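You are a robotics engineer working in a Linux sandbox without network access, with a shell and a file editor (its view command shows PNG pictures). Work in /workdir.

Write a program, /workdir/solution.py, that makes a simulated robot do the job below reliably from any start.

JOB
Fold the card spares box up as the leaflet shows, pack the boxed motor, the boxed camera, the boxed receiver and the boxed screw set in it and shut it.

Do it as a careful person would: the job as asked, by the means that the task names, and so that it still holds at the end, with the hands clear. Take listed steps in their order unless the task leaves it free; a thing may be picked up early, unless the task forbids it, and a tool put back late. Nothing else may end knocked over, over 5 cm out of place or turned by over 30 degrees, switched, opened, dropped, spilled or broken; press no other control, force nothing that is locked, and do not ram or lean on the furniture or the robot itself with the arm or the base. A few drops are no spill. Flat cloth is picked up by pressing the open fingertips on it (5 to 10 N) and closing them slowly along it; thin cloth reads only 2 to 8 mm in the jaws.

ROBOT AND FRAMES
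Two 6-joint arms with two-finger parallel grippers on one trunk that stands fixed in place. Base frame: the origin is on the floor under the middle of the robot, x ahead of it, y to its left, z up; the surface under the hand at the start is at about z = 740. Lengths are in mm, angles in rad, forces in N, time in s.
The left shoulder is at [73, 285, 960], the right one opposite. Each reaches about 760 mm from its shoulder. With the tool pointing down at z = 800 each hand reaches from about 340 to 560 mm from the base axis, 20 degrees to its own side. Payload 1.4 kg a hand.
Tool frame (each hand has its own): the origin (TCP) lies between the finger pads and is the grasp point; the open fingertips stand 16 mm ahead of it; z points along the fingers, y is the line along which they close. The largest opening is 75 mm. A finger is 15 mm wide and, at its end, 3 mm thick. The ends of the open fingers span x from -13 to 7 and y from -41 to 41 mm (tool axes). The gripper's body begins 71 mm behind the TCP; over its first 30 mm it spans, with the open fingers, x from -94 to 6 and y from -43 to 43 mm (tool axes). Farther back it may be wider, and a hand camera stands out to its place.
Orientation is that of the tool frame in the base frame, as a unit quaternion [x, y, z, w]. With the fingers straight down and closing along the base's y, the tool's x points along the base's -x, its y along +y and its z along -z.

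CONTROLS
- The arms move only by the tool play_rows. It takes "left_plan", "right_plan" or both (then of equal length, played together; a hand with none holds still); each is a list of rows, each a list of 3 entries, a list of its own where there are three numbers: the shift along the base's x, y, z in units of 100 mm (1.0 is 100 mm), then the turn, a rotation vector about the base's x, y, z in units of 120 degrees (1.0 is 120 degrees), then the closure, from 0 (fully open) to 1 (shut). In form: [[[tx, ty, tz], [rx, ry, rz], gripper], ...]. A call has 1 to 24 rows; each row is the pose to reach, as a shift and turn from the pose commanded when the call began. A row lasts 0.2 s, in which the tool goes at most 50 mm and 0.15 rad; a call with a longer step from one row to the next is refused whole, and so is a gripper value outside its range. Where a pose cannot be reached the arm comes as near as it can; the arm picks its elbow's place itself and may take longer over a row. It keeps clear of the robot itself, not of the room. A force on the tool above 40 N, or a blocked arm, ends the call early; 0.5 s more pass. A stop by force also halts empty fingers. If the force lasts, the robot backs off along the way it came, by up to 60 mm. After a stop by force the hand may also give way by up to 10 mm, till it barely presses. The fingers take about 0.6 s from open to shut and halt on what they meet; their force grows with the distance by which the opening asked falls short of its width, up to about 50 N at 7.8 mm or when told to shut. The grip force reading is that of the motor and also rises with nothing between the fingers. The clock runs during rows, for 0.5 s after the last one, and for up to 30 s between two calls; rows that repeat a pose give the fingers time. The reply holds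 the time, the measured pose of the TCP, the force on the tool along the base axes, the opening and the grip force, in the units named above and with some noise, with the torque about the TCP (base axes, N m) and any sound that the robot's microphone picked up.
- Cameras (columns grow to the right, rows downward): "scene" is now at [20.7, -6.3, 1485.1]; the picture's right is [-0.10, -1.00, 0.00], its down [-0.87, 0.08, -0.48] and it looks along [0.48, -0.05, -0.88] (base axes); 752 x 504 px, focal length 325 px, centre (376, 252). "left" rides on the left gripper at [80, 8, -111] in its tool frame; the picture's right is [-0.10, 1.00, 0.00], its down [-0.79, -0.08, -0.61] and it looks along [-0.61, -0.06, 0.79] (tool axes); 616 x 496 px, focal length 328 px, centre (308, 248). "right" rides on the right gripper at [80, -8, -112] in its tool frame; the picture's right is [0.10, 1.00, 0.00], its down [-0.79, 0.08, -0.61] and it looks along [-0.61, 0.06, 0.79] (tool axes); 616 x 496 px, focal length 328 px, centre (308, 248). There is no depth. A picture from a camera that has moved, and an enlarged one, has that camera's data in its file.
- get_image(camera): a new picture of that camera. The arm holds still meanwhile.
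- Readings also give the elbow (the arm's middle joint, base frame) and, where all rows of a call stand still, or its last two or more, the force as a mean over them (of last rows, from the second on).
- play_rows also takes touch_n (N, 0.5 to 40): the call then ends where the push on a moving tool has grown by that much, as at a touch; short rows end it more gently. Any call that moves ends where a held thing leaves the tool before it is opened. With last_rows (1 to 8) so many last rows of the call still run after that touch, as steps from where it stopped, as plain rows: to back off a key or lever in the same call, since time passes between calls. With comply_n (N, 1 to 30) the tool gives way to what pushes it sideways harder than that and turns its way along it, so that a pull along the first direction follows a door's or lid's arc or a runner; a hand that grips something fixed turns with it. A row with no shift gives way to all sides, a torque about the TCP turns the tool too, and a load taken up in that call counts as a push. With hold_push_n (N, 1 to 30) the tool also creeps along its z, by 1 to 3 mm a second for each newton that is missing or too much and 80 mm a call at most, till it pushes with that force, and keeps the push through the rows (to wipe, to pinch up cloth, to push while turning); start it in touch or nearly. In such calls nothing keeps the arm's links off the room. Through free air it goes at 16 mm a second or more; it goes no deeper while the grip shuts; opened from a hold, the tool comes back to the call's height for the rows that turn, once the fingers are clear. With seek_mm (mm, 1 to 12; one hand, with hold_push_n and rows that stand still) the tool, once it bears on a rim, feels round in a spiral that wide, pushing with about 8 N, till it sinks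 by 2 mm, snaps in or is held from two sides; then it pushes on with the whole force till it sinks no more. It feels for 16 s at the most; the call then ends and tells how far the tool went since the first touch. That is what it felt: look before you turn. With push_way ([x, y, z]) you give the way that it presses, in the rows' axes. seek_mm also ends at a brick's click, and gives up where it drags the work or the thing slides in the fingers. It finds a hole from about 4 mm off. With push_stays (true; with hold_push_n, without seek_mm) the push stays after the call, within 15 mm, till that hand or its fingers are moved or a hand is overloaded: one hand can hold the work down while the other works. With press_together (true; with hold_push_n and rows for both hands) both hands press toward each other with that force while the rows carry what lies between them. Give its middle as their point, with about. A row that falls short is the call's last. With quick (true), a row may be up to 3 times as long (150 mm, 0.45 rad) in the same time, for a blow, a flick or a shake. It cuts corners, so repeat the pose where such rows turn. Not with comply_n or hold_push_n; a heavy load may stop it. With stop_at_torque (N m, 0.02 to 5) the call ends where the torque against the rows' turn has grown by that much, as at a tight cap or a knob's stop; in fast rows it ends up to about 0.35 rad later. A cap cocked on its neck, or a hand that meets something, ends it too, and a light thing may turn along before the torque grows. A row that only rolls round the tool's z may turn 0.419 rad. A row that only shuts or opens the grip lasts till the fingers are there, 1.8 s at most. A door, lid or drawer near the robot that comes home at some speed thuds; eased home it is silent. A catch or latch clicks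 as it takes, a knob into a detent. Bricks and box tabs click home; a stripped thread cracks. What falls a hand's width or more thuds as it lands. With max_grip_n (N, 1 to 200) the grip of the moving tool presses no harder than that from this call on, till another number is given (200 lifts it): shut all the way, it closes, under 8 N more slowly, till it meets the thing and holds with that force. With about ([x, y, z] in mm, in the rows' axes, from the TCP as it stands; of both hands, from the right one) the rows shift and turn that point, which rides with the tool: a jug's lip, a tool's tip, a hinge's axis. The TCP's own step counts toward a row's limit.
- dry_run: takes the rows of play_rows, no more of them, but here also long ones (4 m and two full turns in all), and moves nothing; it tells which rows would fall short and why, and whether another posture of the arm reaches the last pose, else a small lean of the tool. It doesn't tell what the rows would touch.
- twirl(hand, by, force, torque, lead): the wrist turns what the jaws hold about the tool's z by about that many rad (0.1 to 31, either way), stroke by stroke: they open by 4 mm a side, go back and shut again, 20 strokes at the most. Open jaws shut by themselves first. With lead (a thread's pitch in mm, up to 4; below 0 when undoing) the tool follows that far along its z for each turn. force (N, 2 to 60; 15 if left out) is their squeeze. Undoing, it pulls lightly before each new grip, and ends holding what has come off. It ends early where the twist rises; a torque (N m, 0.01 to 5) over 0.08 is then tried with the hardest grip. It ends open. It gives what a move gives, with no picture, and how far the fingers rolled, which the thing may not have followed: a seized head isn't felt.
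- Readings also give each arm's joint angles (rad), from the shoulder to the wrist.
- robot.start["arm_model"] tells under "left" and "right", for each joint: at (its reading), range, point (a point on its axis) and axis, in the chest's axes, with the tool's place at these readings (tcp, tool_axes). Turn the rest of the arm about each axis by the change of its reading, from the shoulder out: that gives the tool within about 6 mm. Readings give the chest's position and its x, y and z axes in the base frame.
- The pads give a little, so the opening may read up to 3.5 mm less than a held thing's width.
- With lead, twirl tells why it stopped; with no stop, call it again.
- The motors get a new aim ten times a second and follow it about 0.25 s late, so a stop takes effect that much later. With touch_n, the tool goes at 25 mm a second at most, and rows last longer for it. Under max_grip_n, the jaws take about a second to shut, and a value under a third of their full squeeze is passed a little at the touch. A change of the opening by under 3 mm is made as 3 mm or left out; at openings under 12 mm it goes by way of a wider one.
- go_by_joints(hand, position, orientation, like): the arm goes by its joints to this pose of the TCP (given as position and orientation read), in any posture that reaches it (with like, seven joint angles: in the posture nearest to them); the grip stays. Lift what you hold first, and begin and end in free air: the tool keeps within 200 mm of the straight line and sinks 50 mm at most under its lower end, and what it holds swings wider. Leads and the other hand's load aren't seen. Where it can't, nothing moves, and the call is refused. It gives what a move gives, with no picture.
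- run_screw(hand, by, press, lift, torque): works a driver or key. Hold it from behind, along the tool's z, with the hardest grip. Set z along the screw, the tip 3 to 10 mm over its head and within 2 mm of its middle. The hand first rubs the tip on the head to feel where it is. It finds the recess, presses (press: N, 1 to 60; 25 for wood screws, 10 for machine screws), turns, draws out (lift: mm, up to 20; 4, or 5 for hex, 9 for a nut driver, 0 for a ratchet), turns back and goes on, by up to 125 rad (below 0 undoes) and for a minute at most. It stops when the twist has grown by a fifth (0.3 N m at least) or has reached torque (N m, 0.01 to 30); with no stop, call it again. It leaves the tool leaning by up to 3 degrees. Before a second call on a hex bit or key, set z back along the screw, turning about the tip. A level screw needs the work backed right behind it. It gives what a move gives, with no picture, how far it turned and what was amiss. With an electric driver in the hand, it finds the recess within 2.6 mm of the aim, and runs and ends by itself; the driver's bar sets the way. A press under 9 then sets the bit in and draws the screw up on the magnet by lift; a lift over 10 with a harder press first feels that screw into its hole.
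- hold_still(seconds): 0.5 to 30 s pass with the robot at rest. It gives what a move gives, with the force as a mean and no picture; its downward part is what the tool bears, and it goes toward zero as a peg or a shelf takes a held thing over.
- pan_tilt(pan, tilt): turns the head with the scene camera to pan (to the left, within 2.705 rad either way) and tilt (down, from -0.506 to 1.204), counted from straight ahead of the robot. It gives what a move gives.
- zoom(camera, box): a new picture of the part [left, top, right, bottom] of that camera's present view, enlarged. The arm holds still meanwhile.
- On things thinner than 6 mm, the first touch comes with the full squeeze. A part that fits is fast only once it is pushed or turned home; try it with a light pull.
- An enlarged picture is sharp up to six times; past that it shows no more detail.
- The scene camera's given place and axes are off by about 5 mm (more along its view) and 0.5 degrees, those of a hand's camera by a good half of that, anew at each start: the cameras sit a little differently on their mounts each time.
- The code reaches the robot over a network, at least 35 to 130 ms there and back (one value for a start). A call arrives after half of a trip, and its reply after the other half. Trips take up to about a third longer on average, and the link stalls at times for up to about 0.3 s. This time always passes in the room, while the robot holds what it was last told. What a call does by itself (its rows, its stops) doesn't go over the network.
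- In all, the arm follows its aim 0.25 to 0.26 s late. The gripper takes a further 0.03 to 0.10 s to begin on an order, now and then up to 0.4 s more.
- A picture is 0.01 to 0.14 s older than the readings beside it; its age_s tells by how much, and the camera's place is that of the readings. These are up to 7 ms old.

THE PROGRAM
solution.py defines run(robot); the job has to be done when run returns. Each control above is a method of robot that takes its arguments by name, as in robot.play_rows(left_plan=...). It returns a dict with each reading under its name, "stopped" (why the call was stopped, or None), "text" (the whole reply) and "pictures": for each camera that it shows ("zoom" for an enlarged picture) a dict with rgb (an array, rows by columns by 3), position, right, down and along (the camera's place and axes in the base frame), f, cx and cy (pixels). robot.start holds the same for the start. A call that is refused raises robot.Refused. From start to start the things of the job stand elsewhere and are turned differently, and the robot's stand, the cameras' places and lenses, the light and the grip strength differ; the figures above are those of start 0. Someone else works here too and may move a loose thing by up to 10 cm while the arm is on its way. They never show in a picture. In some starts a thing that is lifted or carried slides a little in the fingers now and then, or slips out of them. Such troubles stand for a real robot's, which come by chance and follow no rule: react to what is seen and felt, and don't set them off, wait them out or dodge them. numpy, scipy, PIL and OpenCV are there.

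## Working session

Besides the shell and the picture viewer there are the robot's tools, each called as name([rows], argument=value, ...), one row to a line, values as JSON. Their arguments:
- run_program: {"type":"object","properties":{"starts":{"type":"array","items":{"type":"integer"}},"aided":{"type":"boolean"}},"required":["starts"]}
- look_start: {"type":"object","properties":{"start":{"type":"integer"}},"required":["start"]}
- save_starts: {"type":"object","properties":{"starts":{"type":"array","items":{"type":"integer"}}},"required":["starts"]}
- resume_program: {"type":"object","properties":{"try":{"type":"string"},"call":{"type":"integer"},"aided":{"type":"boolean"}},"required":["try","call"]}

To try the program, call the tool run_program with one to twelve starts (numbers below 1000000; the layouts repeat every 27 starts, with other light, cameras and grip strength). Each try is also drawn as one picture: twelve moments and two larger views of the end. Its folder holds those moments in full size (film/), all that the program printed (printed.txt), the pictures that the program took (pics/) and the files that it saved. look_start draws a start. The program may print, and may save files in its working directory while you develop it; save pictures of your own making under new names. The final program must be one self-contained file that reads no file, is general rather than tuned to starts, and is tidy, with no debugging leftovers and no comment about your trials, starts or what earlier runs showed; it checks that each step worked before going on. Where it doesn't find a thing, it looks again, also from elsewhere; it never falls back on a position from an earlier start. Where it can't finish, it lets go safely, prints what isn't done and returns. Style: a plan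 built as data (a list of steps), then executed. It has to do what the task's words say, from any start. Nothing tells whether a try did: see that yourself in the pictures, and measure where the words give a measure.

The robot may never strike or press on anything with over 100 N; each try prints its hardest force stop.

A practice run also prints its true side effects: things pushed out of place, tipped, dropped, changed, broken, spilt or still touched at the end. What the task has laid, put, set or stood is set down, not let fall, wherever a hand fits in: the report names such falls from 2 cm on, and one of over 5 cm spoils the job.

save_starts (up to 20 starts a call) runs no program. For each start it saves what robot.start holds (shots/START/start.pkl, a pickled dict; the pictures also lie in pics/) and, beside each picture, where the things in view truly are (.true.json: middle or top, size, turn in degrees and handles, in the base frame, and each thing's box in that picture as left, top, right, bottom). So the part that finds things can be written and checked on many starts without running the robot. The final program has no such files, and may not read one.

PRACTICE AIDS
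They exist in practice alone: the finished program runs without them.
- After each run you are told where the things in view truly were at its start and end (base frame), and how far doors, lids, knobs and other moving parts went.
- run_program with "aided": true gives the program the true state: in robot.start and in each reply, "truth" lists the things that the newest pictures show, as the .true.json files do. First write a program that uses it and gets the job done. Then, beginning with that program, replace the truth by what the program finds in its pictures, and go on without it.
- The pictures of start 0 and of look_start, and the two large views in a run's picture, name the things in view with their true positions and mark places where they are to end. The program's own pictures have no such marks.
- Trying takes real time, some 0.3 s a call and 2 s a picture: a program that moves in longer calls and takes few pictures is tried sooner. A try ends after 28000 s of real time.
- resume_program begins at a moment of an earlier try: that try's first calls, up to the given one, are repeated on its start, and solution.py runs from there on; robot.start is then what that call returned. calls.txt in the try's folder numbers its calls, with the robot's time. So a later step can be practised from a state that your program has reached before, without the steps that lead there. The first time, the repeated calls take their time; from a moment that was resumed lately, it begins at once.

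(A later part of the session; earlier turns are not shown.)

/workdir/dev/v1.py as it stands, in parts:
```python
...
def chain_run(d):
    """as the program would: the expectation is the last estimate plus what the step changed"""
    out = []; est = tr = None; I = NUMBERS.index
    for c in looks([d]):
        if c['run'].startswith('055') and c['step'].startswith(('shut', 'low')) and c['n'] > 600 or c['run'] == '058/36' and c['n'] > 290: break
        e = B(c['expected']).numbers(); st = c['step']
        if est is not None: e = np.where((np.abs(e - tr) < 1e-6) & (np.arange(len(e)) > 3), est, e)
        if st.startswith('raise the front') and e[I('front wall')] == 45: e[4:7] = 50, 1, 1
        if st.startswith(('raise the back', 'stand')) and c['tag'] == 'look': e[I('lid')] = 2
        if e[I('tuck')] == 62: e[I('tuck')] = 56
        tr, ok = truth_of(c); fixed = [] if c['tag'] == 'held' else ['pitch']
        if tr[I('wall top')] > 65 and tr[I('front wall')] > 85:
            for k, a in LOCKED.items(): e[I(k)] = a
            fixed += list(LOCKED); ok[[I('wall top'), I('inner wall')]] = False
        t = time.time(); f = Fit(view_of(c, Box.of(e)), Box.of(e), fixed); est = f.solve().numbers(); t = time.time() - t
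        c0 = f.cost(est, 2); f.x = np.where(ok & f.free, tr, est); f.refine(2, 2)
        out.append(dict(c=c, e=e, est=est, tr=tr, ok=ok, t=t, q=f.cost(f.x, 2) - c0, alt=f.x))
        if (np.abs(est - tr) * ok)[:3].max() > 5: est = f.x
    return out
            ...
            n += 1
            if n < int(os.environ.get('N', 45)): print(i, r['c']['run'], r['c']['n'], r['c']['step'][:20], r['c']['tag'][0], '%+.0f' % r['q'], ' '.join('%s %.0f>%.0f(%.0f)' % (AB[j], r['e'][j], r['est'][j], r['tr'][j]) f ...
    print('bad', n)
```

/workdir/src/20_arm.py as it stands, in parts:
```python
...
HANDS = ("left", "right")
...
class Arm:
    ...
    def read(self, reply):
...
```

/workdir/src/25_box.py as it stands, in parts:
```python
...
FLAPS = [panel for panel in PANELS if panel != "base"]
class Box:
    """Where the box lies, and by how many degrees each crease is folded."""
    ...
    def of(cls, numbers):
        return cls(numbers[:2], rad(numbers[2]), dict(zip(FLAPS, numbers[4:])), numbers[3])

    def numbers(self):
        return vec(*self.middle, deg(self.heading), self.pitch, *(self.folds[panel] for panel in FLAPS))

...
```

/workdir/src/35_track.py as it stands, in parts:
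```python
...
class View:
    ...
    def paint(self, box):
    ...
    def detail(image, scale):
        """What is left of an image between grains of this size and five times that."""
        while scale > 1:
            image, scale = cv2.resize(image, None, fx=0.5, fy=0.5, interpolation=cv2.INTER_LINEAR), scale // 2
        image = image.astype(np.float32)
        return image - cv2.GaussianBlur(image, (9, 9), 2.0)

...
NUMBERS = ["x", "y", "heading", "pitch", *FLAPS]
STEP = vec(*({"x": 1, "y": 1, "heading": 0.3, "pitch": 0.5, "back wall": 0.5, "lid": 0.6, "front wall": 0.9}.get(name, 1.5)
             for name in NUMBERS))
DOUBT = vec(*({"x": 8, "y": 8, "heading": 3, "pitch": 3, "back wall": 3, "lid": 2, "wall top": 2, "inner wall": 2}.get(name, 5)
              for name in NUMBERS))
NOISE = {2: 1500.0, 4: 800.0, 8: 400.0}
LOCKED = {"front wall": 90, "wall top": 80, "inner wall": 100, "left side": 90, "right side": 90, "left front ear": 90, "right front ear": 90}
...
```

```bash
cd /workdir && python3 - <<'E'
p='src/35_track.py'; s=open(p).read()
a=s.index('NOISE = {')
s=s[:a]+'''TRUST = 10.0
NOISE = {2: 1500.0, 4: 800.0, 8: 400.0}
FRONT = ("front wall", "wall top", "inner wall")
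LOCKED = dict(zip(FRONT, (90, 80, 100)), **{hand + part: 90 for hand in HANDS for part in (" side", " front ear")})


class Fit:
    """The search for the box that, painted, looks most like a view."""

    def __init__(self, view, expected, fixed):
        self.view, self.mean, self.x = view, expected.numbers(), expected.numbers()
        self.free = np.array([name not in fixed for name in NUMBERS])

    def box(self):
        return Box.of(self.x)

    def cost(self, x, scale):
        misfit = self.view.misfit(Box.of(x), scale)
        return misfit @ misfit / NOISE[scale] + TRUST * np.log1p(((x - self.mean) / DOUBT) ** 2).sum()

    def match(self):
        """How much of the painted box's edges is seen."""
        seen, free = self.view.seen(2)
        painted = self.view.detail(self.view.paint(self.box()), 2) * free
        return float(np.sum(painted * seen) / (np.sum(painted ** 2) + 1))

    def choose(self, candidates, scale):
        self.x = min([self.x, *candidates], key=lambda x: self.cost(x, scale))

    def shift(self, turns, reach, scale):
        """Try the box, turned by so many degrees, at all places within reach."""
        seen, free = self.view.seen(scale)
        count, candidates = reach // scale, []
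        padded = np.pad(seen * free, ((count, count), (count, count), (0, 0)))
        for turn in turns:
            x = self.x + turn * np.eye(len(NUMBERS))[2]
            match = cv2.matchTemplate(padded, self.view.detail(self.view.paint(Box.of(x)), scale), cv2.TM_CCORR)
            x[:2] += (np.array(np.unravel_index(match.argmax(), match.shape)) - count) * scale
            candidates.append(x)
        self.choose(candidates, scale)

    def swing(self, panels, angles, scale):
        """Try panels at these angles."""
        which = [NUMBERS.index(panel) for panel in panels]
        if self.free[which].all():
            candidates = np.tile(self.x, (len(angles), 1))
            candidates[:, which] = np.reshape(angles, (len(angles), -1))
            self.choose(candidates, scale)

    def refine(self, scale, rounds):
        probes = np.diag(STEP * scale * 0.4)[self.free]
        for _ in range(rounds):
            slopes = np.array([self.view.misfit(Box.of(self.x + d), scale) - self.view.misfit(Box.of(self.x - d), scale)
                               for d in probes]) / 2
            pull = TRUST * probes / (DOUBT ** 2 + (self.x - self.mean) ** 2)
            curvature = slopes @ slopes.T / NOISE[scale] + pull @ probes.T
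            slope = slopes @ self.view.misfit(self.box(), scale) / NOISE[scale] + pull @ (self.x - self.mean)
            step = -np.linalg.solve(curvature, slope) @ probes
            self.choose([self.x + share * step for share in (0.5, 1, 2, 4)], scale)

    def solve(self):
        self.shift((-8, -4, 0, 4, 8), 32, 4)
        self.refine(4, 2)
        self.swing(("back wall", "lid"), [(back, lid) for back in range(0, 91, 9) for lid in range(0, back + 19, 13)], 8)
        self.swing(FRONT, [(front, *curl) for front in range(0, 91, 9) for curl in ((1, 1), (45, 5), (25, 25), (54, 58))], 4)
        for panel in FLAPS:
            if panel not in FRONT:
                low, high = (-15, 125) if "ear" in panel else (-2, 100)
                self.swing([panel], np.arange(low, high, 4 * STEP[NUMBERS.index(panel)]), 4)
        self.refine(4, 2)
        self.refine(2, 3)
        return self
'''
open(p,'w').write(s)
p='dev/v1.py'; s=open(p).read()
s=s.replace("est = f.solve().numbers(); t = time.time() - t","est = f.solve().x; t = time.time() - t; m = f.match()")
s=s.replace("alt=f.x))","alt=f.x, m=m, m2=f.match()))")
s=s.replace("'%+.0f' % r['q'],","'%+.0f %.2f/%.2f' % (r['q'], r['m'], r['m2']),")
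s=s.replace("    print('bad', n)","    print('bad', n, 'match of good', np.round(np.percentile([r['m'] for r, e in zip(R, E) if np.abs(e[:3]).max() < 5], (0, 2, 10, 50, 90)), 2).tolist())")
s=s.replace("if tr[I('wall top')] > 65 and tr[I('front wall')] > 85:","if tr[I('wall top')] > 65 and tr[I('front wall')] > 85 and ok[I('front wall')] or locked:\n            locked = True").replace("out = []; est = tr = None;","out = []; est = tr = None; locked = False;")
open(p,'w').write(s)
E
export OMP_NUM_THREADS=1 OPENBLAS_NUM_THREADS=1; time N=70 python3 dev/v1.py
```

```text
317 looks 1.1 s
x -1.0/1.3/2.2 y -0.1/0.7/1.4 hd -0.0/0.2/0.6 pitch 0.0/0.0/0.7 F 0.5/0.6/2.2 top 0.1/0.8/1.7 in 0.2/1.0/2.4 B -0.5/1.5/2.9 lid -0.4/2.3/39.4 tk 5.8/10.3/57.7 L 0.1/0.4/1.5 lfe 0.4/0.4/1.0 lbe -0.1/0.7/1.9 lw -0.2/1.0/3.7 R 0.2/0.9/2.1 rfe 0.4/0.4/1.6 rbe -0.1/0.9/4.6 rw -1.1/2.2/3.1
10 055/0 247 raise the front wall l -34 0.82/0.85 F 50>45(1)
11 055/0 282 raise the front wall l +458 0.81/0.62 F 50>44(1)
12 055/0 323 raise the front wall l -3 0.84/0.84 F 50>37(1)
46 055/2 120 fold the right side  l +159 1.05/0.98 rfe 0>-2(-10)
51 055/2 232 raise the front wall l +206 0.78/0.75 y 106>101(98) F 50>72(0)
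62 055/2 445 fold the right wing  l -2150 0.19/0.93 y 225>249(262) hd -10>-10(-13) rbe 91>-12(90)
65 055/20 52 lay the blank straig l -1293 0.03/0.79 x 360>360(319) y 82>107(69) hd -8>-8(11) B -0>44(-0)
66 055/20 66 lay the blank straig l -1185 0.06/0.80 x 360>328(321) y 82>103(62) hd -8>-0(12) L 0>12(0)
67 055/20 80 lay the blank straig l -422 0.07/0.37 x 360>327(321) y 82>102(67) hd -8>0(10) L 4>10(0)
100 055/23 500 pack the boxed recei l -387 0.18/0.48 x 342>332(337) y 61>76(99) B 44>99(41) lid -0>52(-0) lw 89>54(88)
105 055/23 583 shut the lid 0 h -907 0.08/0.79 x 359>359(314) y 73>73(69) hd -5>-12(11) lid 58>65(32)
152 057/50 565 shut the lid 0 h +847 0.60/0.19 x 370>360(368)
153 057/50 599 low l +952 0.60/0.19 x 368>350(367) lid 90>91(53) tk 90>89(27)
156 057/50 656 low l -653 0.02/0.62 x 368>384(432) y 68>48(16) hd -1>-5(-20)
198 058/27 267 roll the inner wall  l -49 0.77/0.87 F 90>94(49) top 90>90(54) in 90>90(58)
199 058/27 299 roll the inner wall  l -334 0.82/0.89 F 90>92(14) top 90>90(42) in 90>90(58) lfe 82>81(64)
200 058/27 331 roll the inner wall  l -175 0.81/0.86 F 90>90(14) top 90>90(43) in 90>90(48) lfe 81>80(71)
207 058/29 167 fold the left back e l +33 0.72/0.72 x 393>390(393)
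219 058/29 412 fold the right wing  l +73 0.51/0.48 rbe 93>103(93)
220 058/29 423 fold the left wing i h +207 0.63/0.53 rbe 103>103(93)
231 058/29 628 press the front wall l +11 0.89/0.91 tk 92>94(84)
263 058/35 635 low l +91 0.80/0.76 B 90>72(52) lid 90>23(52) tk 90>90(32)
264 058/35 646 shut the lid 1 h +285 0.67/0.61 B 72>67(51)
265 058/35 658 shut the lid 1 h +359 0.48/0.30 lid 28>26(61) tk 90>88(33)
266 058/35 692 low l +420 0.03/0.19 x 375>373(432) y 164>152(137) hd 12>12(-3) lid 90>91(51) tk 90>90(47) lw 88>58(89)
268 058/35 715 shut the lid 2 h +216 0.12/0.29 x 377>365(373) y 166>161(166) hd 10>18(12) lid 28>30(61)
269 058/35 749 low l -199 0.03/0.39 x 373>407(378) y 166>159(131) hd 12>12(-9) tk 90>90(57) lbe 297>296(84)
270 058/35 762 press the front wall l -9 0.72/0.72 tk 90>90(57)
314 058/7 672 press the front wall l +125 0.92/0.86 tk 91>94(84)
bad 29 match of good [0.48, 0.57, 0.7, 0.83, 0.97]
real	3m22.837s
user	6m0.691s
sys	0m2.249s
```

```bash
cd /workdir && ls && wc -l src/*.py dev/*.py && cat src/10_math.py src/20_arm.py
```

```text
dev
keep
pics
runs
shots
solution.py
src
start0
    66 src/10_math.py
   286 src/20_arm.py
   111 src/25_box.py
   158 src/30_vision.py
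   198 src/35_track.py
   100 src/37_parts.py
    94 src/40_calib.py
   406 src/50_fold.py
   295 src/55_lid.py
   106 src/70_plan.py
    53 dev/a1.py
    26 dev/a2.py
    27 dev/a3.py
    16 dev/a4.py
    15 dev/a5.py
    10 dev/a6.py
    59 dev/dbg.py
    20 dev/ds.py
    14 dev/e1.py
    33 dev/e2.py
     2 dev/e3.py
     2 dev/e4.py
     5 dev/e5.py
     6 dev/e6.py
    20 dev/kin.py
   117 dev/lib.py
    21 dev/m.py
    26 dev/off.py
    17 dev/p.py
    59 dev/plan.py
    44 dev/scan.py
   125 dev/smoke.py
    15 dev/tr.py
    42 dev/util.py
    30 dev/v.py
    36 dev/v1.py
     8 dev/v2.py
    35 dev/w1.py
    60 dev/x.py
  2763 total
import re
from collections import namedtuple

import cv2
import numpy as np
from scipy.ndimage import map_coordinates
from scipy.optimize import least_squares
from scipy.spatial.transform import Rotation

# ---------------------------------------------------------------- geometry

X, Y, Z = np.eye(3)
rad, deg = np.radians, np.degrees
TABLE = 740.0


class Failed(Exception):
    """A step could not be done."""


class Stopped(Failed):
    """The robot ended a move early."""


def vec(*values):
    return np.array(values, float)


def norm(v):
    return float(np.linalg.norm(v))


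def unit(v):
    return np.asarray(v, float) / max(norm(v), 1e-9)


def expm(v):
    return cv2.Rodrigues(np.asarray(v, float))[0]


def logm(R):
    return Rotation.from_matrix(R).as_rotvec()


def rx(a):
    return expm(X * a)


def ry(a):
    return expm(Y * a)


def rz(a):
    return expm(Z * a)


def frame(z, x):
    """Tool orientation with the fingers along z and the camera side toward x."""
    z = unit(z)
    x = unit(np.asarray(x, float) - z * np.dot(x, z))
    return np.column_stack([x, np.cross(z, x), z])


DOWN = frame(-Z, -X)


# ---------------------------------------------------------------- arms

HANDS = ("left", "right")
SIDE = {"left": 1.0, "right": -1.0}
OTHER = {"left": "right", "right": "left"}
JOINT_LOW = vec(-2.583, -1.536, 0.42, -1.536, 0.035, -2.059)
JOINT_HIGH = vec(3.019, 2.059, 3.054, 1.536, 3.107, 2.059)
TOOL_AT_ZERO = np.array([[0.0, 0, 1], [0, 1, 0], [-1, 0, 0]])
WRIST_TO_TCP = vec(44, 0, 166.3)
TCP_TO_TIP = vec(0, 0, 16)
FULL_OPENING = 75.0
JOINT_GIVE = 1e-3 / vec(80, 80, 80, 12, 12, 10)
MOST_GIVE = 122.0
WRIST_FLEX = vec(0, 0, 0, 0.11, 0.11, 0)
NO_PUSH = np.zeros(3)
BALL = np.array([unit(np.subtract(corner, 1)) for corner in np.ndindex(3, 3, 3)])


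def chain(hand, q):
    """TCP position and orientation, and each joint's point and axis."""
    s = -SIDE[hand]
    base = vec(60, 300 * SIDE[hand], 960)
    R0 = rz(s * q[0])
    R1 = R0 @ ry(q[1])
    R2 = R1 @ ry(q[2] - np.pi / 2)
    R3 = R2 @ ry(q[3])
    R4 = R3 @ rz(-s * (q[4] - np.pi / 2))
    R = R4 @ rx(s * q[5]) @ TOOL_AT_ZERO
    shoulder = base + 20 * R0[:, 0]
    elbow = shoulder + 264 * R1[:, 2]
    forearm = elbow + R2 @ vec(245, 0, 60)
    wrist = forearm + 74 * R3[:, 0]
    points = np.array([base, shoulder, elbow, forearm, wrist, wrist])
    axes = np.array([s * Z, R0[:, 1], R0[:, 1], R0[:, 1], -s * R3[:, 2], s * R4[:, 0]])
    return wrist + R @ WRIST_TO_TCP, R, points, axes


def inverse(hand, p, R):
    """Joint angles for a TCP pose; beyond reach the elbow comes out straight."""
    s = -SIDE[hand]
    w = p - R @ WRIST_TO_TCP - vec(60, 300 * SIDE[hand], 960)
    yaw = np.arctan2(w[1], w[0])
    M = rz(-yaw) @ R @ TOOL_AT_ZERO.T
    pitch, swing = np.arctan2(-M[2, 0], M[0, 0]), np.arcsin(np.clip(M[1, 0], -1, 1))
    M = rz(-swing) @ ry(-pitch) @ M
    out, up = np.hypot(w[0], w[1]) - 20 - 74 * np.cos(pitch), w[2] + 74 * np.sin(pitch)
    a, b, d = 264.0, np.hypot(245, 60), np.hypot(out, up)
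    q1 = np.arctan2(out, up) - np.arccos(np.clip((a * a + d * d - b * b) / (2 * a * d), -1, 1))
    q2 = np.pi - np.arccos(np.clip((a * a + b * b - d * d) / (2 * a * b), -1, 1)) + np.arctan2(60, 245)
    return vec(s * yaw, q1, q2, pitch - q1 - q2 + np.pi / 2, np.pi / 2 - s * swing,
               s * np.arctan2(M[2, 1], M[1, 1]))


def slack(q):
    """How far the nearest joint is from its end, in rad."""
    return float(np.minimum(q - JOINT_LOW, JOINT_HIGH - q).min())


class Arm:
    """One arm: where its fingertips truly are, and how its joints trail their aim.

    error holds joint offsets (6), base turn (3) and shift (3), camera turn (3)
    and shift (3), and the wrist's droop under its own weight.
    """

    ERROR_MEAN = np.r_[np.zeros(18), rad(0.55)]
    ERROR_SPREAD = np.r_[rad([0.2, 0.5, 0.6, 5, 3, 3]), rad([0.7, 0.7, 1.0]), 25, 15, 6,
                         rad([0.3] * 3), 2.5, 2.5, 3, rad(0.15)]

    def __init__(self, hand, start):
        self.hand = hand
        self.base = vec(60, 300 * SIDE[hand], 900)
        self.error = self.ERROR_MEAN.copy()
        self.read(start)
        p, R = chain(hand, self.q)[:2]
        self.aim = (p, R)
        self.goal, self.strained, self.push = self.q.copy(), self.q.copy(), NO_PUSH
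        self.opening = float(start[hand + "_width"])
        self.way, self.astray = np.zeros(6), False
        self.band = rad([0.35, 1.6, 0.85, 0.9, 0.9, 0.9])
        self.bias = np.zeros(6)
        lens = Camera.of(start["pictures"][hand])
        self.mount = (R.T @ (lens.p - p), R.T @ lens.R)

    def read(self, reply):
        q = np.delete(np.array(reply[self.hand + "_joint angles"], float), 2)
        p, _, points, axes = chain(self.hand, q)
        jacobian = np.cross(axes, p - points).T
        miss = np.array(reply[self.hand + "_position"]) - p
        self.q = q + jacobian.T @ np.linalg.solve(jacobian @ jacobian.T + 1e4 * np.eye(3), miss)
        self.width, self.grip = float(reply[self.hand + "_width"]), float(reply[self.hand + "_finger_force"])
        self.force = np.array(reply[self.hand + "_force"], float)

    def offsets(self, q, error):
        _, R, points, axes = chain(self.hand, q)
        hand_mass = points[4] + 59 * R[:, 2]
        link_mass = (points[3] + points[4]) / 2
        droop = np.zeros(6)
        droop[3] = np.cross(hand_mass - points[3] + 0.45 * (link_mass - points[3]), -Z) @ axes[3]
        droop[4] = np.cross(hand_mass - points[4], -Z) @ axes[4]
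        return error[:6] + error[18] * 0.00981 * droop

    def pose(self, q=None, error=None):
        """True pose of the point midway between the fingertips."""
        q = self.q + WRIST_FLEX * (self.q - self.strained) if q is None else q
        error = self.error if error is None else error
        p, R = chain(self.hand, q + self.offsets(q, error))[:2]
        lean = expm(error[6:9])
        return self.base + lean @ (p + R @ TCP_TO_TIP - self.base) + error[9:12], lean @ R

    def joints(self, tip, R):
        """Joint readings at which the fingertips truly have this pose."""
        lean = expm(self.error[6:9]).T
        p = self.base + lean @ (tip - R @ TCP_TO_TIP - self.error[9:12] - self.base)
        q = inverse(self.hand, p, lean @ R)
        return q - self.offsets(q, self.error)

    def lens(self, q=None, error=None):
        """True pose of the hand camera."""
        error = self.error if error is None else error
        tip, R = self.pose(q, error)
        return tip + R @ (self.mount[0] + error[15:18] - TCP_TO_TIP), R @ expm(error[12:15]) @ self.mount[1]

    def hulls(self):
        """Clouds of points whose hulls cover the hand and the links."""
        tip, R = self.pose()
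        _, _, points, axes = chain(self.hand, self.q + self.offsets(self.q, self.error))
        points = self.base + (points - self.base) @ expm(self.error[6:9]).T + self.error[9:12]
        shoulder, elbow, forearm, wrist = points[1:5]
        jaws = [(x, y * min(46, self.width / 2 + 4 + 0.26 * z), -z) for z, flare in ((0, 7), (54, 58), (72, 95), (112, 95))
                for x in (-flare, 8) for y in (-1, 1)]
        bulge = 62 * unit(np.cross(forearm - elbow, axes[1]))
        rods = [(tip + R @ vec(-44, 0, -100), wrist, 42), (tip + R @ vec(0, 0, -133), tip + R @ vec(85, 0, -131), 22),
                (wrist, wrist + 64 * SIDE[self.hand] * axes[4], 44), (wrist, forearm, 48), (forearm, elbow + bulge, 46),
                (elbow, shoulder, 58)]
        return [tip + np.array(jaws) @ R.T] + [np.r_[a + radius * BALL, b + radius * BALL] for a, b, radius in rods]

    def lead(self, q, push):
        """The aim that draws the joints to q against their friction, the fingertips pushing with that force."""
        self.goal, self.push = q, push
        p, R, points, axes = chain(self.hand, q)
        levers = np.cross(axes, p + R @ TCP_TO_TIP - points)
        give = JOINT_GIVE * (1 + WRIST_FLEX) * (levers @ push)
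        q = q + give * MOST_GIVE / max(MOST_GIVE, norm(give @ levers))
        self.way = np.clip(self.way + (q - self.strained) / rad(0.12), -1, 1)
        self.strained = q
        aim = np.clip(q + self.way * self.band + self.bias, JOINT_LOW - 0.05 * np.eye(6)[2] + 0.02, JOINT_HIGH - 0.02)
        return chain(self.hand, aim)[:2]

    def row(self, p, R, opening):
        """The row that takes the aim to this pose."""
        return [((p - self.aim[0]) / 100).tolist(), (logm(R @ self.aim[1].T) / rad(120)).tolist(),
                float(np.clip(1 - opening / FULL_OPENING, 0, 1))]

    def halt(self):
        """A call was stopped, and the robot has taken the measured pose for its aim."""
        self.aim, self.way, self.push = chain(self.hand, self.q)[:2], np.zeros(6), NO_PUSH
        self.goal = self.strained = self.q.copy()
        self.astray = True

    def learn(self):
        """After a move through free air, adapt to what each joint fell short by."""
        short = np.clip(self.goal - self.q, -rad(1), rad(1)) * (np.abs(self.way) > 0.99)
        self.band = np.clip(self.band + 0.2 * short * self.way, rad(0.1), rad(2.5))
        self.bias += 0.15 * short


class Rig:
    """Both arms and the cameras, in true coordinates."""

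    def __init__(self, robot):
        self.robot = robot
        self.arm = {hand: Arm(hand, robot.start) for hand in HANDS}
        self.scene = Camera.of(robot.start["pictures"]["scene"])
        self.heard = []

    def note(self, reply):
        for arm in self.arm.values():
            arm.read(reply)
        self.heard += re.findall(r"\w+", reply.get("heard") or "")
        return reply

    def send(self, rows, **options):
        """Play rows of (joint angles, opening, push) for one or both hands."""
        aims = {hand: [(*self.arm[hand].lead(q, push), opening, push) for q, opening, push in rows[hand]]
                for hand in rows}
        last = {hand: (*self.arm[hand].aim, self.arm[hand].opening, NO_PUSH) for hand in rows}
        aims = subdivide(last, aims, 49.0, 0.148)
        played, total, misses = 0, len(next(iter(aims.values()))), 0
        while played < total:
            count = min(24, total - played)
            plans = {hand + "_plan": [self.arm[hand].row(*aim[:3]) for aim in aims[hand][played:played + count]]
                     for hand in rows}
            reply = self.note(self.robot.play_rows(**plans, **options))
            short = re.search(r"(\w+) hand out of reach.*?row (\d+)", reply["text"])
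            played += int(short.group(2)) if short else count
            for hand in rows:
                *self.arm[hand].aim, self.arm[hand].opening = aims[hand][played - 1][:3]
            if short:
                self.arm[short.group(1)].astray, misses = True, misses + 1
            if reply["stopped"] or misses > 8:
                for arm in self.arm.values():
                    arm.halt()
                raise Stopped(reply["stopped"] or "a pose was out of reach")

    def wait(self, seconds):
        self.note(self.robot.hold_still(seconds=seconds))

    def recover_aim(self, hand):
        """Rows count from the robot's aim; where that is in doubt, set it outright."""
        arm = self.arm[hand]
        try:
            self.note(self.robot.go_by_joints(hand=hand, position=arm.aim[0].tolist(), like=np.insert(arm.q, 2, 0).tolist(),
                                              orientation=Rotation.from_matrix(arm.aim[1]).as_quat().tolist()))
            arm.astray = False
        except self.robot.Refused:
            pass

    def goal(self, hand):
        arm = self.arm[hand]
        return (*arm.pose(arm.goal), arm.opening, arm.push)

    def move(self, paths, speed=150.0, rest=0, **options):
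        """Lead the fingertips through (point, orientation, opening, push); None keeps the value before."""
        dense = subdivide({hand: self.goal(hand) for hand in paths}, paths, speed * 0.2, min(0.11, speed / 500))
        rows = {hand: [(self.arm[hand].joints(p, R), *more) for p, R, *more in dense[hand]] for hand in paths}
        self.send({hand: r + r[-1:] * rest for hand, r in rows.items()}, **options)

    def travel(self, goals, speed=200.0):
        """Go straight to poses in free air, turning each wrist the way its joints allow."""
        paths = {}
        for hand, (p, R, opening, *_) in goals.items():
            arm = self.arm[hand]
            p0, q0, q1 = self.goal(hand)[0], arm.goal, arm.joints(p, R)
            paths[hand] = [(p0 + t * (p - p0), arm.pose(q0 + t * (q1 - q0))[1], opening)
                           for t in (0.2, 0.4, 0.6, 0.8, 0.94, 0.985, 1)]
        self.move(paths, speed)
        for hand, (p, *_) in goals.items():
            if not self.arm[hand].astray:
                self.arm[hand].learn()
            elif p[2] > TABLE + 150:
                self.recover_aim(hand)

    def make_up(self, hand, most):
        """The push that should take the fingertips the rest of the way to their goal; at most so much more."""
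        arm = self.arm[hand]
        p, R, points, axes = chain(hand, arm.goal)
        levers = np.cross(axes, p + R @ TCP_TO_TIP - points)
        more = 0.7 * np.linalg.solve(levers.T @ (JOINT_GIVE[:, None] * levers), self.goal(hand)[0] - arm.pose()[0])
        return arm.push + more * min(1.0, most / max(norm(more), 1e-9))

    def look(self, hand):
        """A picture of a hand camera, with that camera's true pose."""
        picture = self.robot.get_image(camera=hand)["pictures"][hand]
        return Camera.of(picture).placed(*self.arm[hand].lens())

    def overview(self, points):
        """An enlarged picture of the scene camera that holds these points."""
        height, width = self.scene.rgb.shape[:2]
        pixels = self.scene.project(np.asarray(points, float))
        size = vec(width, height)
        half = size * min(0.5, max(np.max(np.ptp(pixels, axis=0) / size) / 2, 1 / 12))
        middle = np.clip((pixels.min(0) + pixels.max(0)) / 2, half, size - half)
        box = [int(round(v)) for v in np.r_[middle - half, middle + half]]
        picture = self.robot.zoom(camera="scene", box=box)["pictures"]["zoom"]
        return Camera.of(picture).placed(self.scene.p, self.scene.R)


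def subdivide(start, paths, shift, turn):
    """Fill in equally long lists of poses so that no step exceeds shift and turn."""
    dense = {hand: [] for hand in paths}
    for poses in zip(*paths.values()):
        end = {hand: tuple(old if new is None else new for new, old in zip((*pose, NO_PUSH), start[hand]))
               for hand, pose in zip(paths, poses)}
        steps = {hand: (end[hand][0] - start[hand][0], logm(end[hand][1] @ start[hand][1].T),
                        end[hand][3] - start[hand][3]) for hand in paths}
        count = max(1, *(int(np.ceil(max(norm(d) / shift, norm(w) / turn, norm(f) / shift)))
                         for d, w, f in steps.values()))
        for hand, (d, w, f) in steps.items():
            p, R, opening, push = start[hand]
            dense[hand] += [(p + t * d, expm(t * w) @ R, opening + t * (end[hand][2] - opening), push + t * f)
                            for t in np.arange(1, count + 1) / count]
        start = end
    return dense
```

```bash
cd /workdir && cat src/25_box.py src/30_vision.py
```

```text
# ---------------------------------------------------------------- the box
# Box coordinates: u from the front wall toward the lid, v to the left, w up from the table.

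CARD = 3.0
HINGE_LEVEL = 1.5


def both_halves(half):
    return half + [(u, -v) for u, v in half[::-1]]


# Panel: (panel that it hangs on, middle of its crease, way out from the crease, outline when flat).
PANELS = {
    "base": (None, (0, 0), (1, 0), both_halves([(76.5, 96.5), (-76.5, 96.5)])),
    "front wall": ("base", (-76.5, 0), (-1, 0), both_halves([(-76.5, 98.3), (-121.7, 98.3)])),
    "wall top": ("front wall", (-121.7, 0), (-1, 0), both_halves([(-121.7, 94.4), (-128.6, 94.4)])),
    "inner wall": ("wall top", (-128.6, 0), (-1, 0), both_halves(
        [(-128.6, 94.1), (-172.4, 91.4), (-172.4, 71), (-175.4, 69.5), (-175.4, 37.5), (-172.4, 36)])),
    "back wall": ("base", (76.5, 0), (1, 0), both_halves([(122.7, 97.2), (76.5, 97.2)])),
    "lid": ("back wall", (122.7, 0), (1, 0), both_halves([(265.3, 93.2), (122.7, 93.2)])),
    "tuck": ("lid", (265.3, 0), (1, 0), both_halves([(303, 76.3), (265.3, 87.6)])),
}
for _hand, _s in SIDE.items():
    for _name, _parent, (_u, _v), (_du, _dv), _outline in [
        ("side", "base", (0, 96.5), (0, 1), [(73.3, 96.5), (73.3, 142.1), (-73.3, 142.1), (-73.3, 96.5)]),
        ("front ear", _hand + " side", (-73.3, 120), (-1, 0),
         [(-73.3, 100.2), (-73.3, 140.3), (-112.5, 140.3), (-132.7, 130.3), (-132.7, 100.2)]),
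        ("back ear", _hand + " side", (73.3, 120), (1, 0),
         [(126.2, 100.2), (126.2, 130.3), (106.5, 140.3), (73.3, 140.3), (73.3, 100.2)]),
        ("wing", "lid", (207, 91.5), (0, 1), [(260, 91.5), (245, 129.8), (169.3, 129.8), (152, 120.8), (139, 111),
                                             (130, 100), (127.5, 91.5)]),
    ]:
        PANELS[_hand + " " + _name] = (_parent, (_u, _s * _v), (_du, _s * _dv),
                                      [(u, _s * v) for u, v in _outline][::int(_s)])


FLAPS = [panel for panel in PANELS if panel != "base"]


class Box:
    """Where the box lies, and by how many degrees each crease is folded."""

    def __init__(self, middle, heading, folds=None, pitch=0.0):
        self.middle, self.heading, self.pitch = np.array(middle, float), heading, pitch
        self.folds = dict(folds or dict.fromkeys(FLAPS, 0.0))
        self.R = rz(heading)
        base, foot = self.R @ ry(-rad(pitch)), vec(-78, 0, 0)
        self.placings = {"base": (base, vec(*middle, TABLE) + (self.R - base) @ foot)}

    @classmethod
    def of(cls, numbers):
        return cls(numbers[:2], rad(numbers[2]), dict(zip(FLAPS, numbers[4:])), numbers[3])

    def numbers(self):
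        return vec(*self.middle, deg(self.heading), self.pitch, *(self.folds[panel] for panel in FLAPS))

    def folded(self, panel, angle):
        return Box(self.middle, self.heading, {**self.folds, panel: angle}, self.pitch)

    def moved(self, middle, heading):
        return Box(middle, heading, self.folds, self.pitch)

    def pitched(self, angle):
        """The box tipped forward over the foot of its front wall."""
        return Box(self.middle, self.heading, self.folds, angle)

    def placing(self, panel):
        """Turn and shift that take a panel's flat coordinates to where it is."""
        if panel not in self.placings:
            parent, crease, (du, dv), _ = PANELS[panel]
            R, p = self.placing(parent)
            turned = R @ expm(vec(dv, -du, 0) * rad(self.folds[panel]))
            self.placings[panel] = turned, p + (R - turned) @ vec(*crease, HINGE_LEVEL)
        return self.placings[panel]

    def at(self, u, v, w, panel="base"):
        R, p = self.placing(panel)
        return p + R @ vec(u, v, w)

    def crease(self, panel):
        """A panel's own frame: its crease's middle, the way out, the crease's axis, and its inner face's normal."""
        R, p = self.placing(panel)
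        out = vec(*PANELS[panel][2], 0)
        return p + R @ vec(*PANELS[panel][1], HINGE_LEVEL), R @ out, R @ np.cross(out, Z), R[:, 2]

    def pinch(self, panel, along, radius, skew, side):
        """Pose of fingers that hold a panel by its faces; skew leans the hand along the crease."""
        middle, out, axis, _ = self.crease(panel)
        return middle + along * axis + radius * out, frame(-np.cos(rad(skew)) * out - np.sin(rad(skew)) * axis, side * axis)



class Tray:
    """The square tray that holds the parts."""

    HALF, FLOOR, RIM = 100.0, 4.0, 10.0

    def __init__(self, middle, heading):
        self.middle, self.heading = np.array(middle, float), heading

    def at(self, u, v, w):
        return vec(*self.middle, TABLE) + rz(self.heading) @ vec(u, v, w)

    def gap(self, point):
        """How far a point is from the tray, seen from above."""
        return norm(np.maximum(np.abs(rz(-self.heading) @ (point - self.at(0, 0, 0)))[:2] - self.HALF, 0))

    def left_rim(self):
        return max(self.at(u, v, 0)[1] for u in (-self.HALF, self.HALF) for v in (-self.HALF, self.HALF))
# ---------------------------------------------------------------- seeing the flat blank

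HALF_OUTLINE = [
    (303, 76.3), (265.5, 87.6), (265.5, 93.2), (259, 93.2), (245, 129.8), (169.3, 129.8), (152, 120.8),
    (139, 111), (130, 100), (128, 93.2), (122.7, 93.2), (122.7, 97.2), (73.3, 97.2), (73.3, 100.2),
    (126.2, 100.2), (126.2, 130.3), (106.5, 140.3), (73.3, 140.3), (73.3, 142.1), (-73.3, 142.1),
    (-73.3, 140.3), (-112.5, 140.3), (-132.7, 130.3), (-132.7, 100.2), (-73.3, 100.2), (-73.3, 98.3),
    (-123, 98.3), (-123, 94.4), (-172.4, 91.4), (-172.4, 71), (-175.4, 69.5), (-175.4, 37.5), (-172.4, 36)]
OUTLINE = np.array(HALF_OUTLINE + [(u, -v) for u, v in HALF_OUTLINE[::-1]])


class Camera:
    """A picture with the pinhole that took it; the columns of R are right, down and along."""

    def __init__(self, rgb, p, R, f, centre):
        self.rgb, self.p, self.R, self.f, self.centre = rgb, p, R, f, centre

    @classmethod
    def of(cls, picture):
        axes = np.column_stack([picture["right"], picture["down"], picture["along"]])
        return cls(np.asarray(picture["rgb"]), np.array(picture["position"], float), expm(logm(axes)),
                   float(picture["f"]), vec(picture["cx"], picture["cy"]))

    def placed(self, p, R):
        return Camera(self.rgb, p, R, self.f, self.centre)

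    def nudged(self, x):
        return self.placed(self.p + x[3:], expm(x[:3]) @ self.R)

    def project(self, points):
        local = (points - self.p) @ self.R
        return self.centre + self.f * local[..., :2] / np.maximum(local[..., 2:], 1.0)

    def plan_view(self, image, corner, size, scale, z):
        """The image as seen from above on the level z; rows run along x, columns along y."""
        x, y = np.meshgrid(*(c + np.arange(0, s, scale) for c, s in zip(corner, size)), indexing="ij")
        pixels = self.project(np.stack([x, y, np.full(x.shape, z)], -1)).astype(np.float32) - 0.5
        return cv2.remap(image, pixels[..., 0], pixels[..., 1], cv2.INTER_LINEAR, borderMode=cv2.BORDER_REPLICATE)

    def blocked(self):
        """Where the picture shows the black hands, with a margin."""
        value = cv2.blur(self.rgb.max(2), (3, 3))
        dark = (value < 0.36 * np.percentile(value, 97)).astype(np.uint8)
        return cv2.dilate(cv2.morphologyEx(dark, cv2.MORPH_OPEN, np.ones((7, 7))), np.ones((9, 9)))


def sample(image, pixels, order=1, outside=0.0):
    return map_coordinates(image, [pixels[..., 1] - 0.5, pixels[..., 0] - 0.5], order=order, cval=outside)


def outline_points(middle, angle):
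    """Points along the flat blank's rim, their outward normals, and which of them face a slit."""
    points, normals = [], []
    for a, b in zip(OUTLINE, np.roll(OUTLINE, -1, 0)):
        length = norm(b - a)
        along = (b - a) / length
        for t in np.linspace(1.5, length - 1.5, int(length / 3) if length > 8 else 0):
            points.append([*(a + t * along), CARD])
            normals.append([along[1], -along[0], 0])
    points, normals = np.array(points), np.array(normals)
    slit = (np.abs(np.abs(points[:, 1]) - 99) < 2.5) & (np.abs(normals[:, 1]) > 0.99)
    return points @ rz(angle).T + vec(*middle, TABLE), normals @ rz(angle).T, slit


def image_normals(camera, points, tangents, outward):
    pixels = camera.project(points)
    t = camera.project(points + tangents) - pixels
    n = np.stack([t[:, 1], -t[:, 0]], 1) / np.maximum(np.linalg.norm(t, axis=1), 1e-9)[:, None]
    return pixels, n * np.sign(np.sum(n * (camera.project(points + outward) - pixels), 1))[:, None]


def find_edges(image, blocked, pixels, normals, reach, least):
    """Offset along each normal to the steepest fall in brightness, and whether there is one."""
    steps = np.arange(-reach, reach + 0.1, 0.5)
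    spots = pixels[:, None] + normals[:, None] * steps[None, :, None]
    fall = -np.gradient(sample(image, spots), axis=1) * (1 - sample(blocked, spots, 0, 1))
    fall[:, [0, -1]] = 0
    row, best = np.arange(len(pixels)), np.clip(fall.argmax(1), 1, len(steps) - 2)
    a, b, c = fall[row, best - 1], fall[row, best], fall[row, best + 1]
    offset = steps[best] + 0.25 * np.clip((a - c) / (a - 2 * b + c - 1e-9), -2, 2)
    return offset, (b > least) & (a > 0) & (c > 0)


def robust_step(jacobian, offsets, prior, wide, narrow):
    """Least squares that gives outliers less and less say; also the information matrix."""
    x = np.zeros(jacobian.shape[1])
    for scale in np.geomspace(wide, narrow, 8):
        weight = (1 + ((offsets - jacobian @ x) / scale) ** 2) ** -1.5
        information = jacobian.T @ (jacobian * weight[:, None]) + prior
        x = np.linalg.solve(information, jacobian.T @ (weight * offsets))
    return x, information


def log_blue(camera, blur):
    return cv2.GaussianBlur(np.log(camera.rgb[..., 2].astype(np.float32) + 15), (0, 0), blur)


def search_blank(camera):
    """Rough middle and heading of the flat blank in a picture of the scene camera."""
    scale, corner, half = 3.0, vec(-120, -560), 112
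    view = camera.plan_view(log_blue(camera, 1.0), corner, (1110, 1350), scale, TABLE + CARD)
    view = np.clip(view, np.percentile(view, 99) - 0.75, None)
    best = (-np.inf, None, None)
    for angle in rad(np.arange(-60, 61, 2.5)):
        inside = np.zeros((2 * half + 1, 2 * half + 1), np.float32)
        polygon = OUTLINE @ rz(angle)[:2, :2].T / scale + half
        cv2.fillPoly(inside, [np.round(polygon[:, ::-1]).astype(np.int32)], 1)
        template = inside - cv2.GaussianBlur(inside, (0, 0), 4)
        _, score, _, (col, row) = cv2.minMaxLoc(cv2.matchTemplate(view, template, cv2.TM_CCORR))
        if score > best[0]:
            best = (score, corner + scale * vec(row + half, col + half), angle)
    return best[1:]


def search_camera(camera, pivot, middle, angle):
    """Rough pose of a hand camera that may be turned by some degrees about the fingertips."""
    points, normals, slit = outline_points(middle, angle)
    points, normals = points[~slit][::3], normals[~slit][::3]
    image, blocked = log_blue(camera, 1.5), camera.blocked()
    random = np.random.default_rng(0)
    mean, spread = np.zeros(6), np.diag(np.r_[rad([4.5, 4.5, 3]), 8, 8, 6] ** 2)

    def candidate(x):
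        return camera.placed(pivot + expm(x[:3]) @ (camera.p - pivot) + x[3:], expm(x[:3]) @ camera.R)

    for gap in (14, 10, 7, 5, 3.5):
        pairs = np.array([points - gap * normals, points + gap * normals])
        tried = random.multivariate_normal(mean, spread, 1200)
        pixels = np.array([candidate(x).project(pairs) for x in tried])
        value, seen = sample(image, pixels, 0), sample(blocked, pixels, 0, 1).max(1) == 0
        score = np.sum(seen * (np.clip(value[:, 0] - value[:, 1], 0, 0.35) - 0.1), 1)
        elite = tried[np.argsort(-score)[:40]]
        mean, spread = elite.mean(0), 1.5 * np.cov(elite.T)
    return candidate(mean)


def fit_camera(camera, middle, angle, reaches=(14, 9, 6, 4, 3, 3)):
    """Camera pose that lays the blank's rim on its edges, its covariance and the count of hits."""
    points, normals, slit = outline_points(middle, angle)
    tangents, blocked = np.cross(Z, normals), camera.blocked()
    coarse = log_blue(camera, 2.0)
    fine = cv2.GaussianBlur(camera.rgb[..., 2].astype(np.float32), (0, 0), 0.7)
    probes = np.diag([1e-4] * 3 + [1e-2] * 3)
    for reach in reaches:
        pixels, n = image_normals(camera, points, tangents, normals)
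        if reach > 6:
            offsets, found = find_edges(coarse, blocked, pixels, n, reach, 0.015)
            found &= ~slit
        else:
            offsets, found = find_edges(fine, blocked, pixels, n, reach, 4.0)
        jacobian = np.stack([np.sum((camera.nudged(d).project(points) - pixels) * n, 1) / d.sum() for d in probes], 1)
        x, information = robust_step(jacobian[found], offsets[found], np.diag([1.0] * 3 + [1e-3] * 3),
                                     reach / 2, max(reach / 15, 0.4))
        camera = camera.nudged(x)
    hits = int(np.sum(np.abs(offsets - jacobian @ x)[found] < 0.6))
    return camera, np.linalg.inv(information), hits
```

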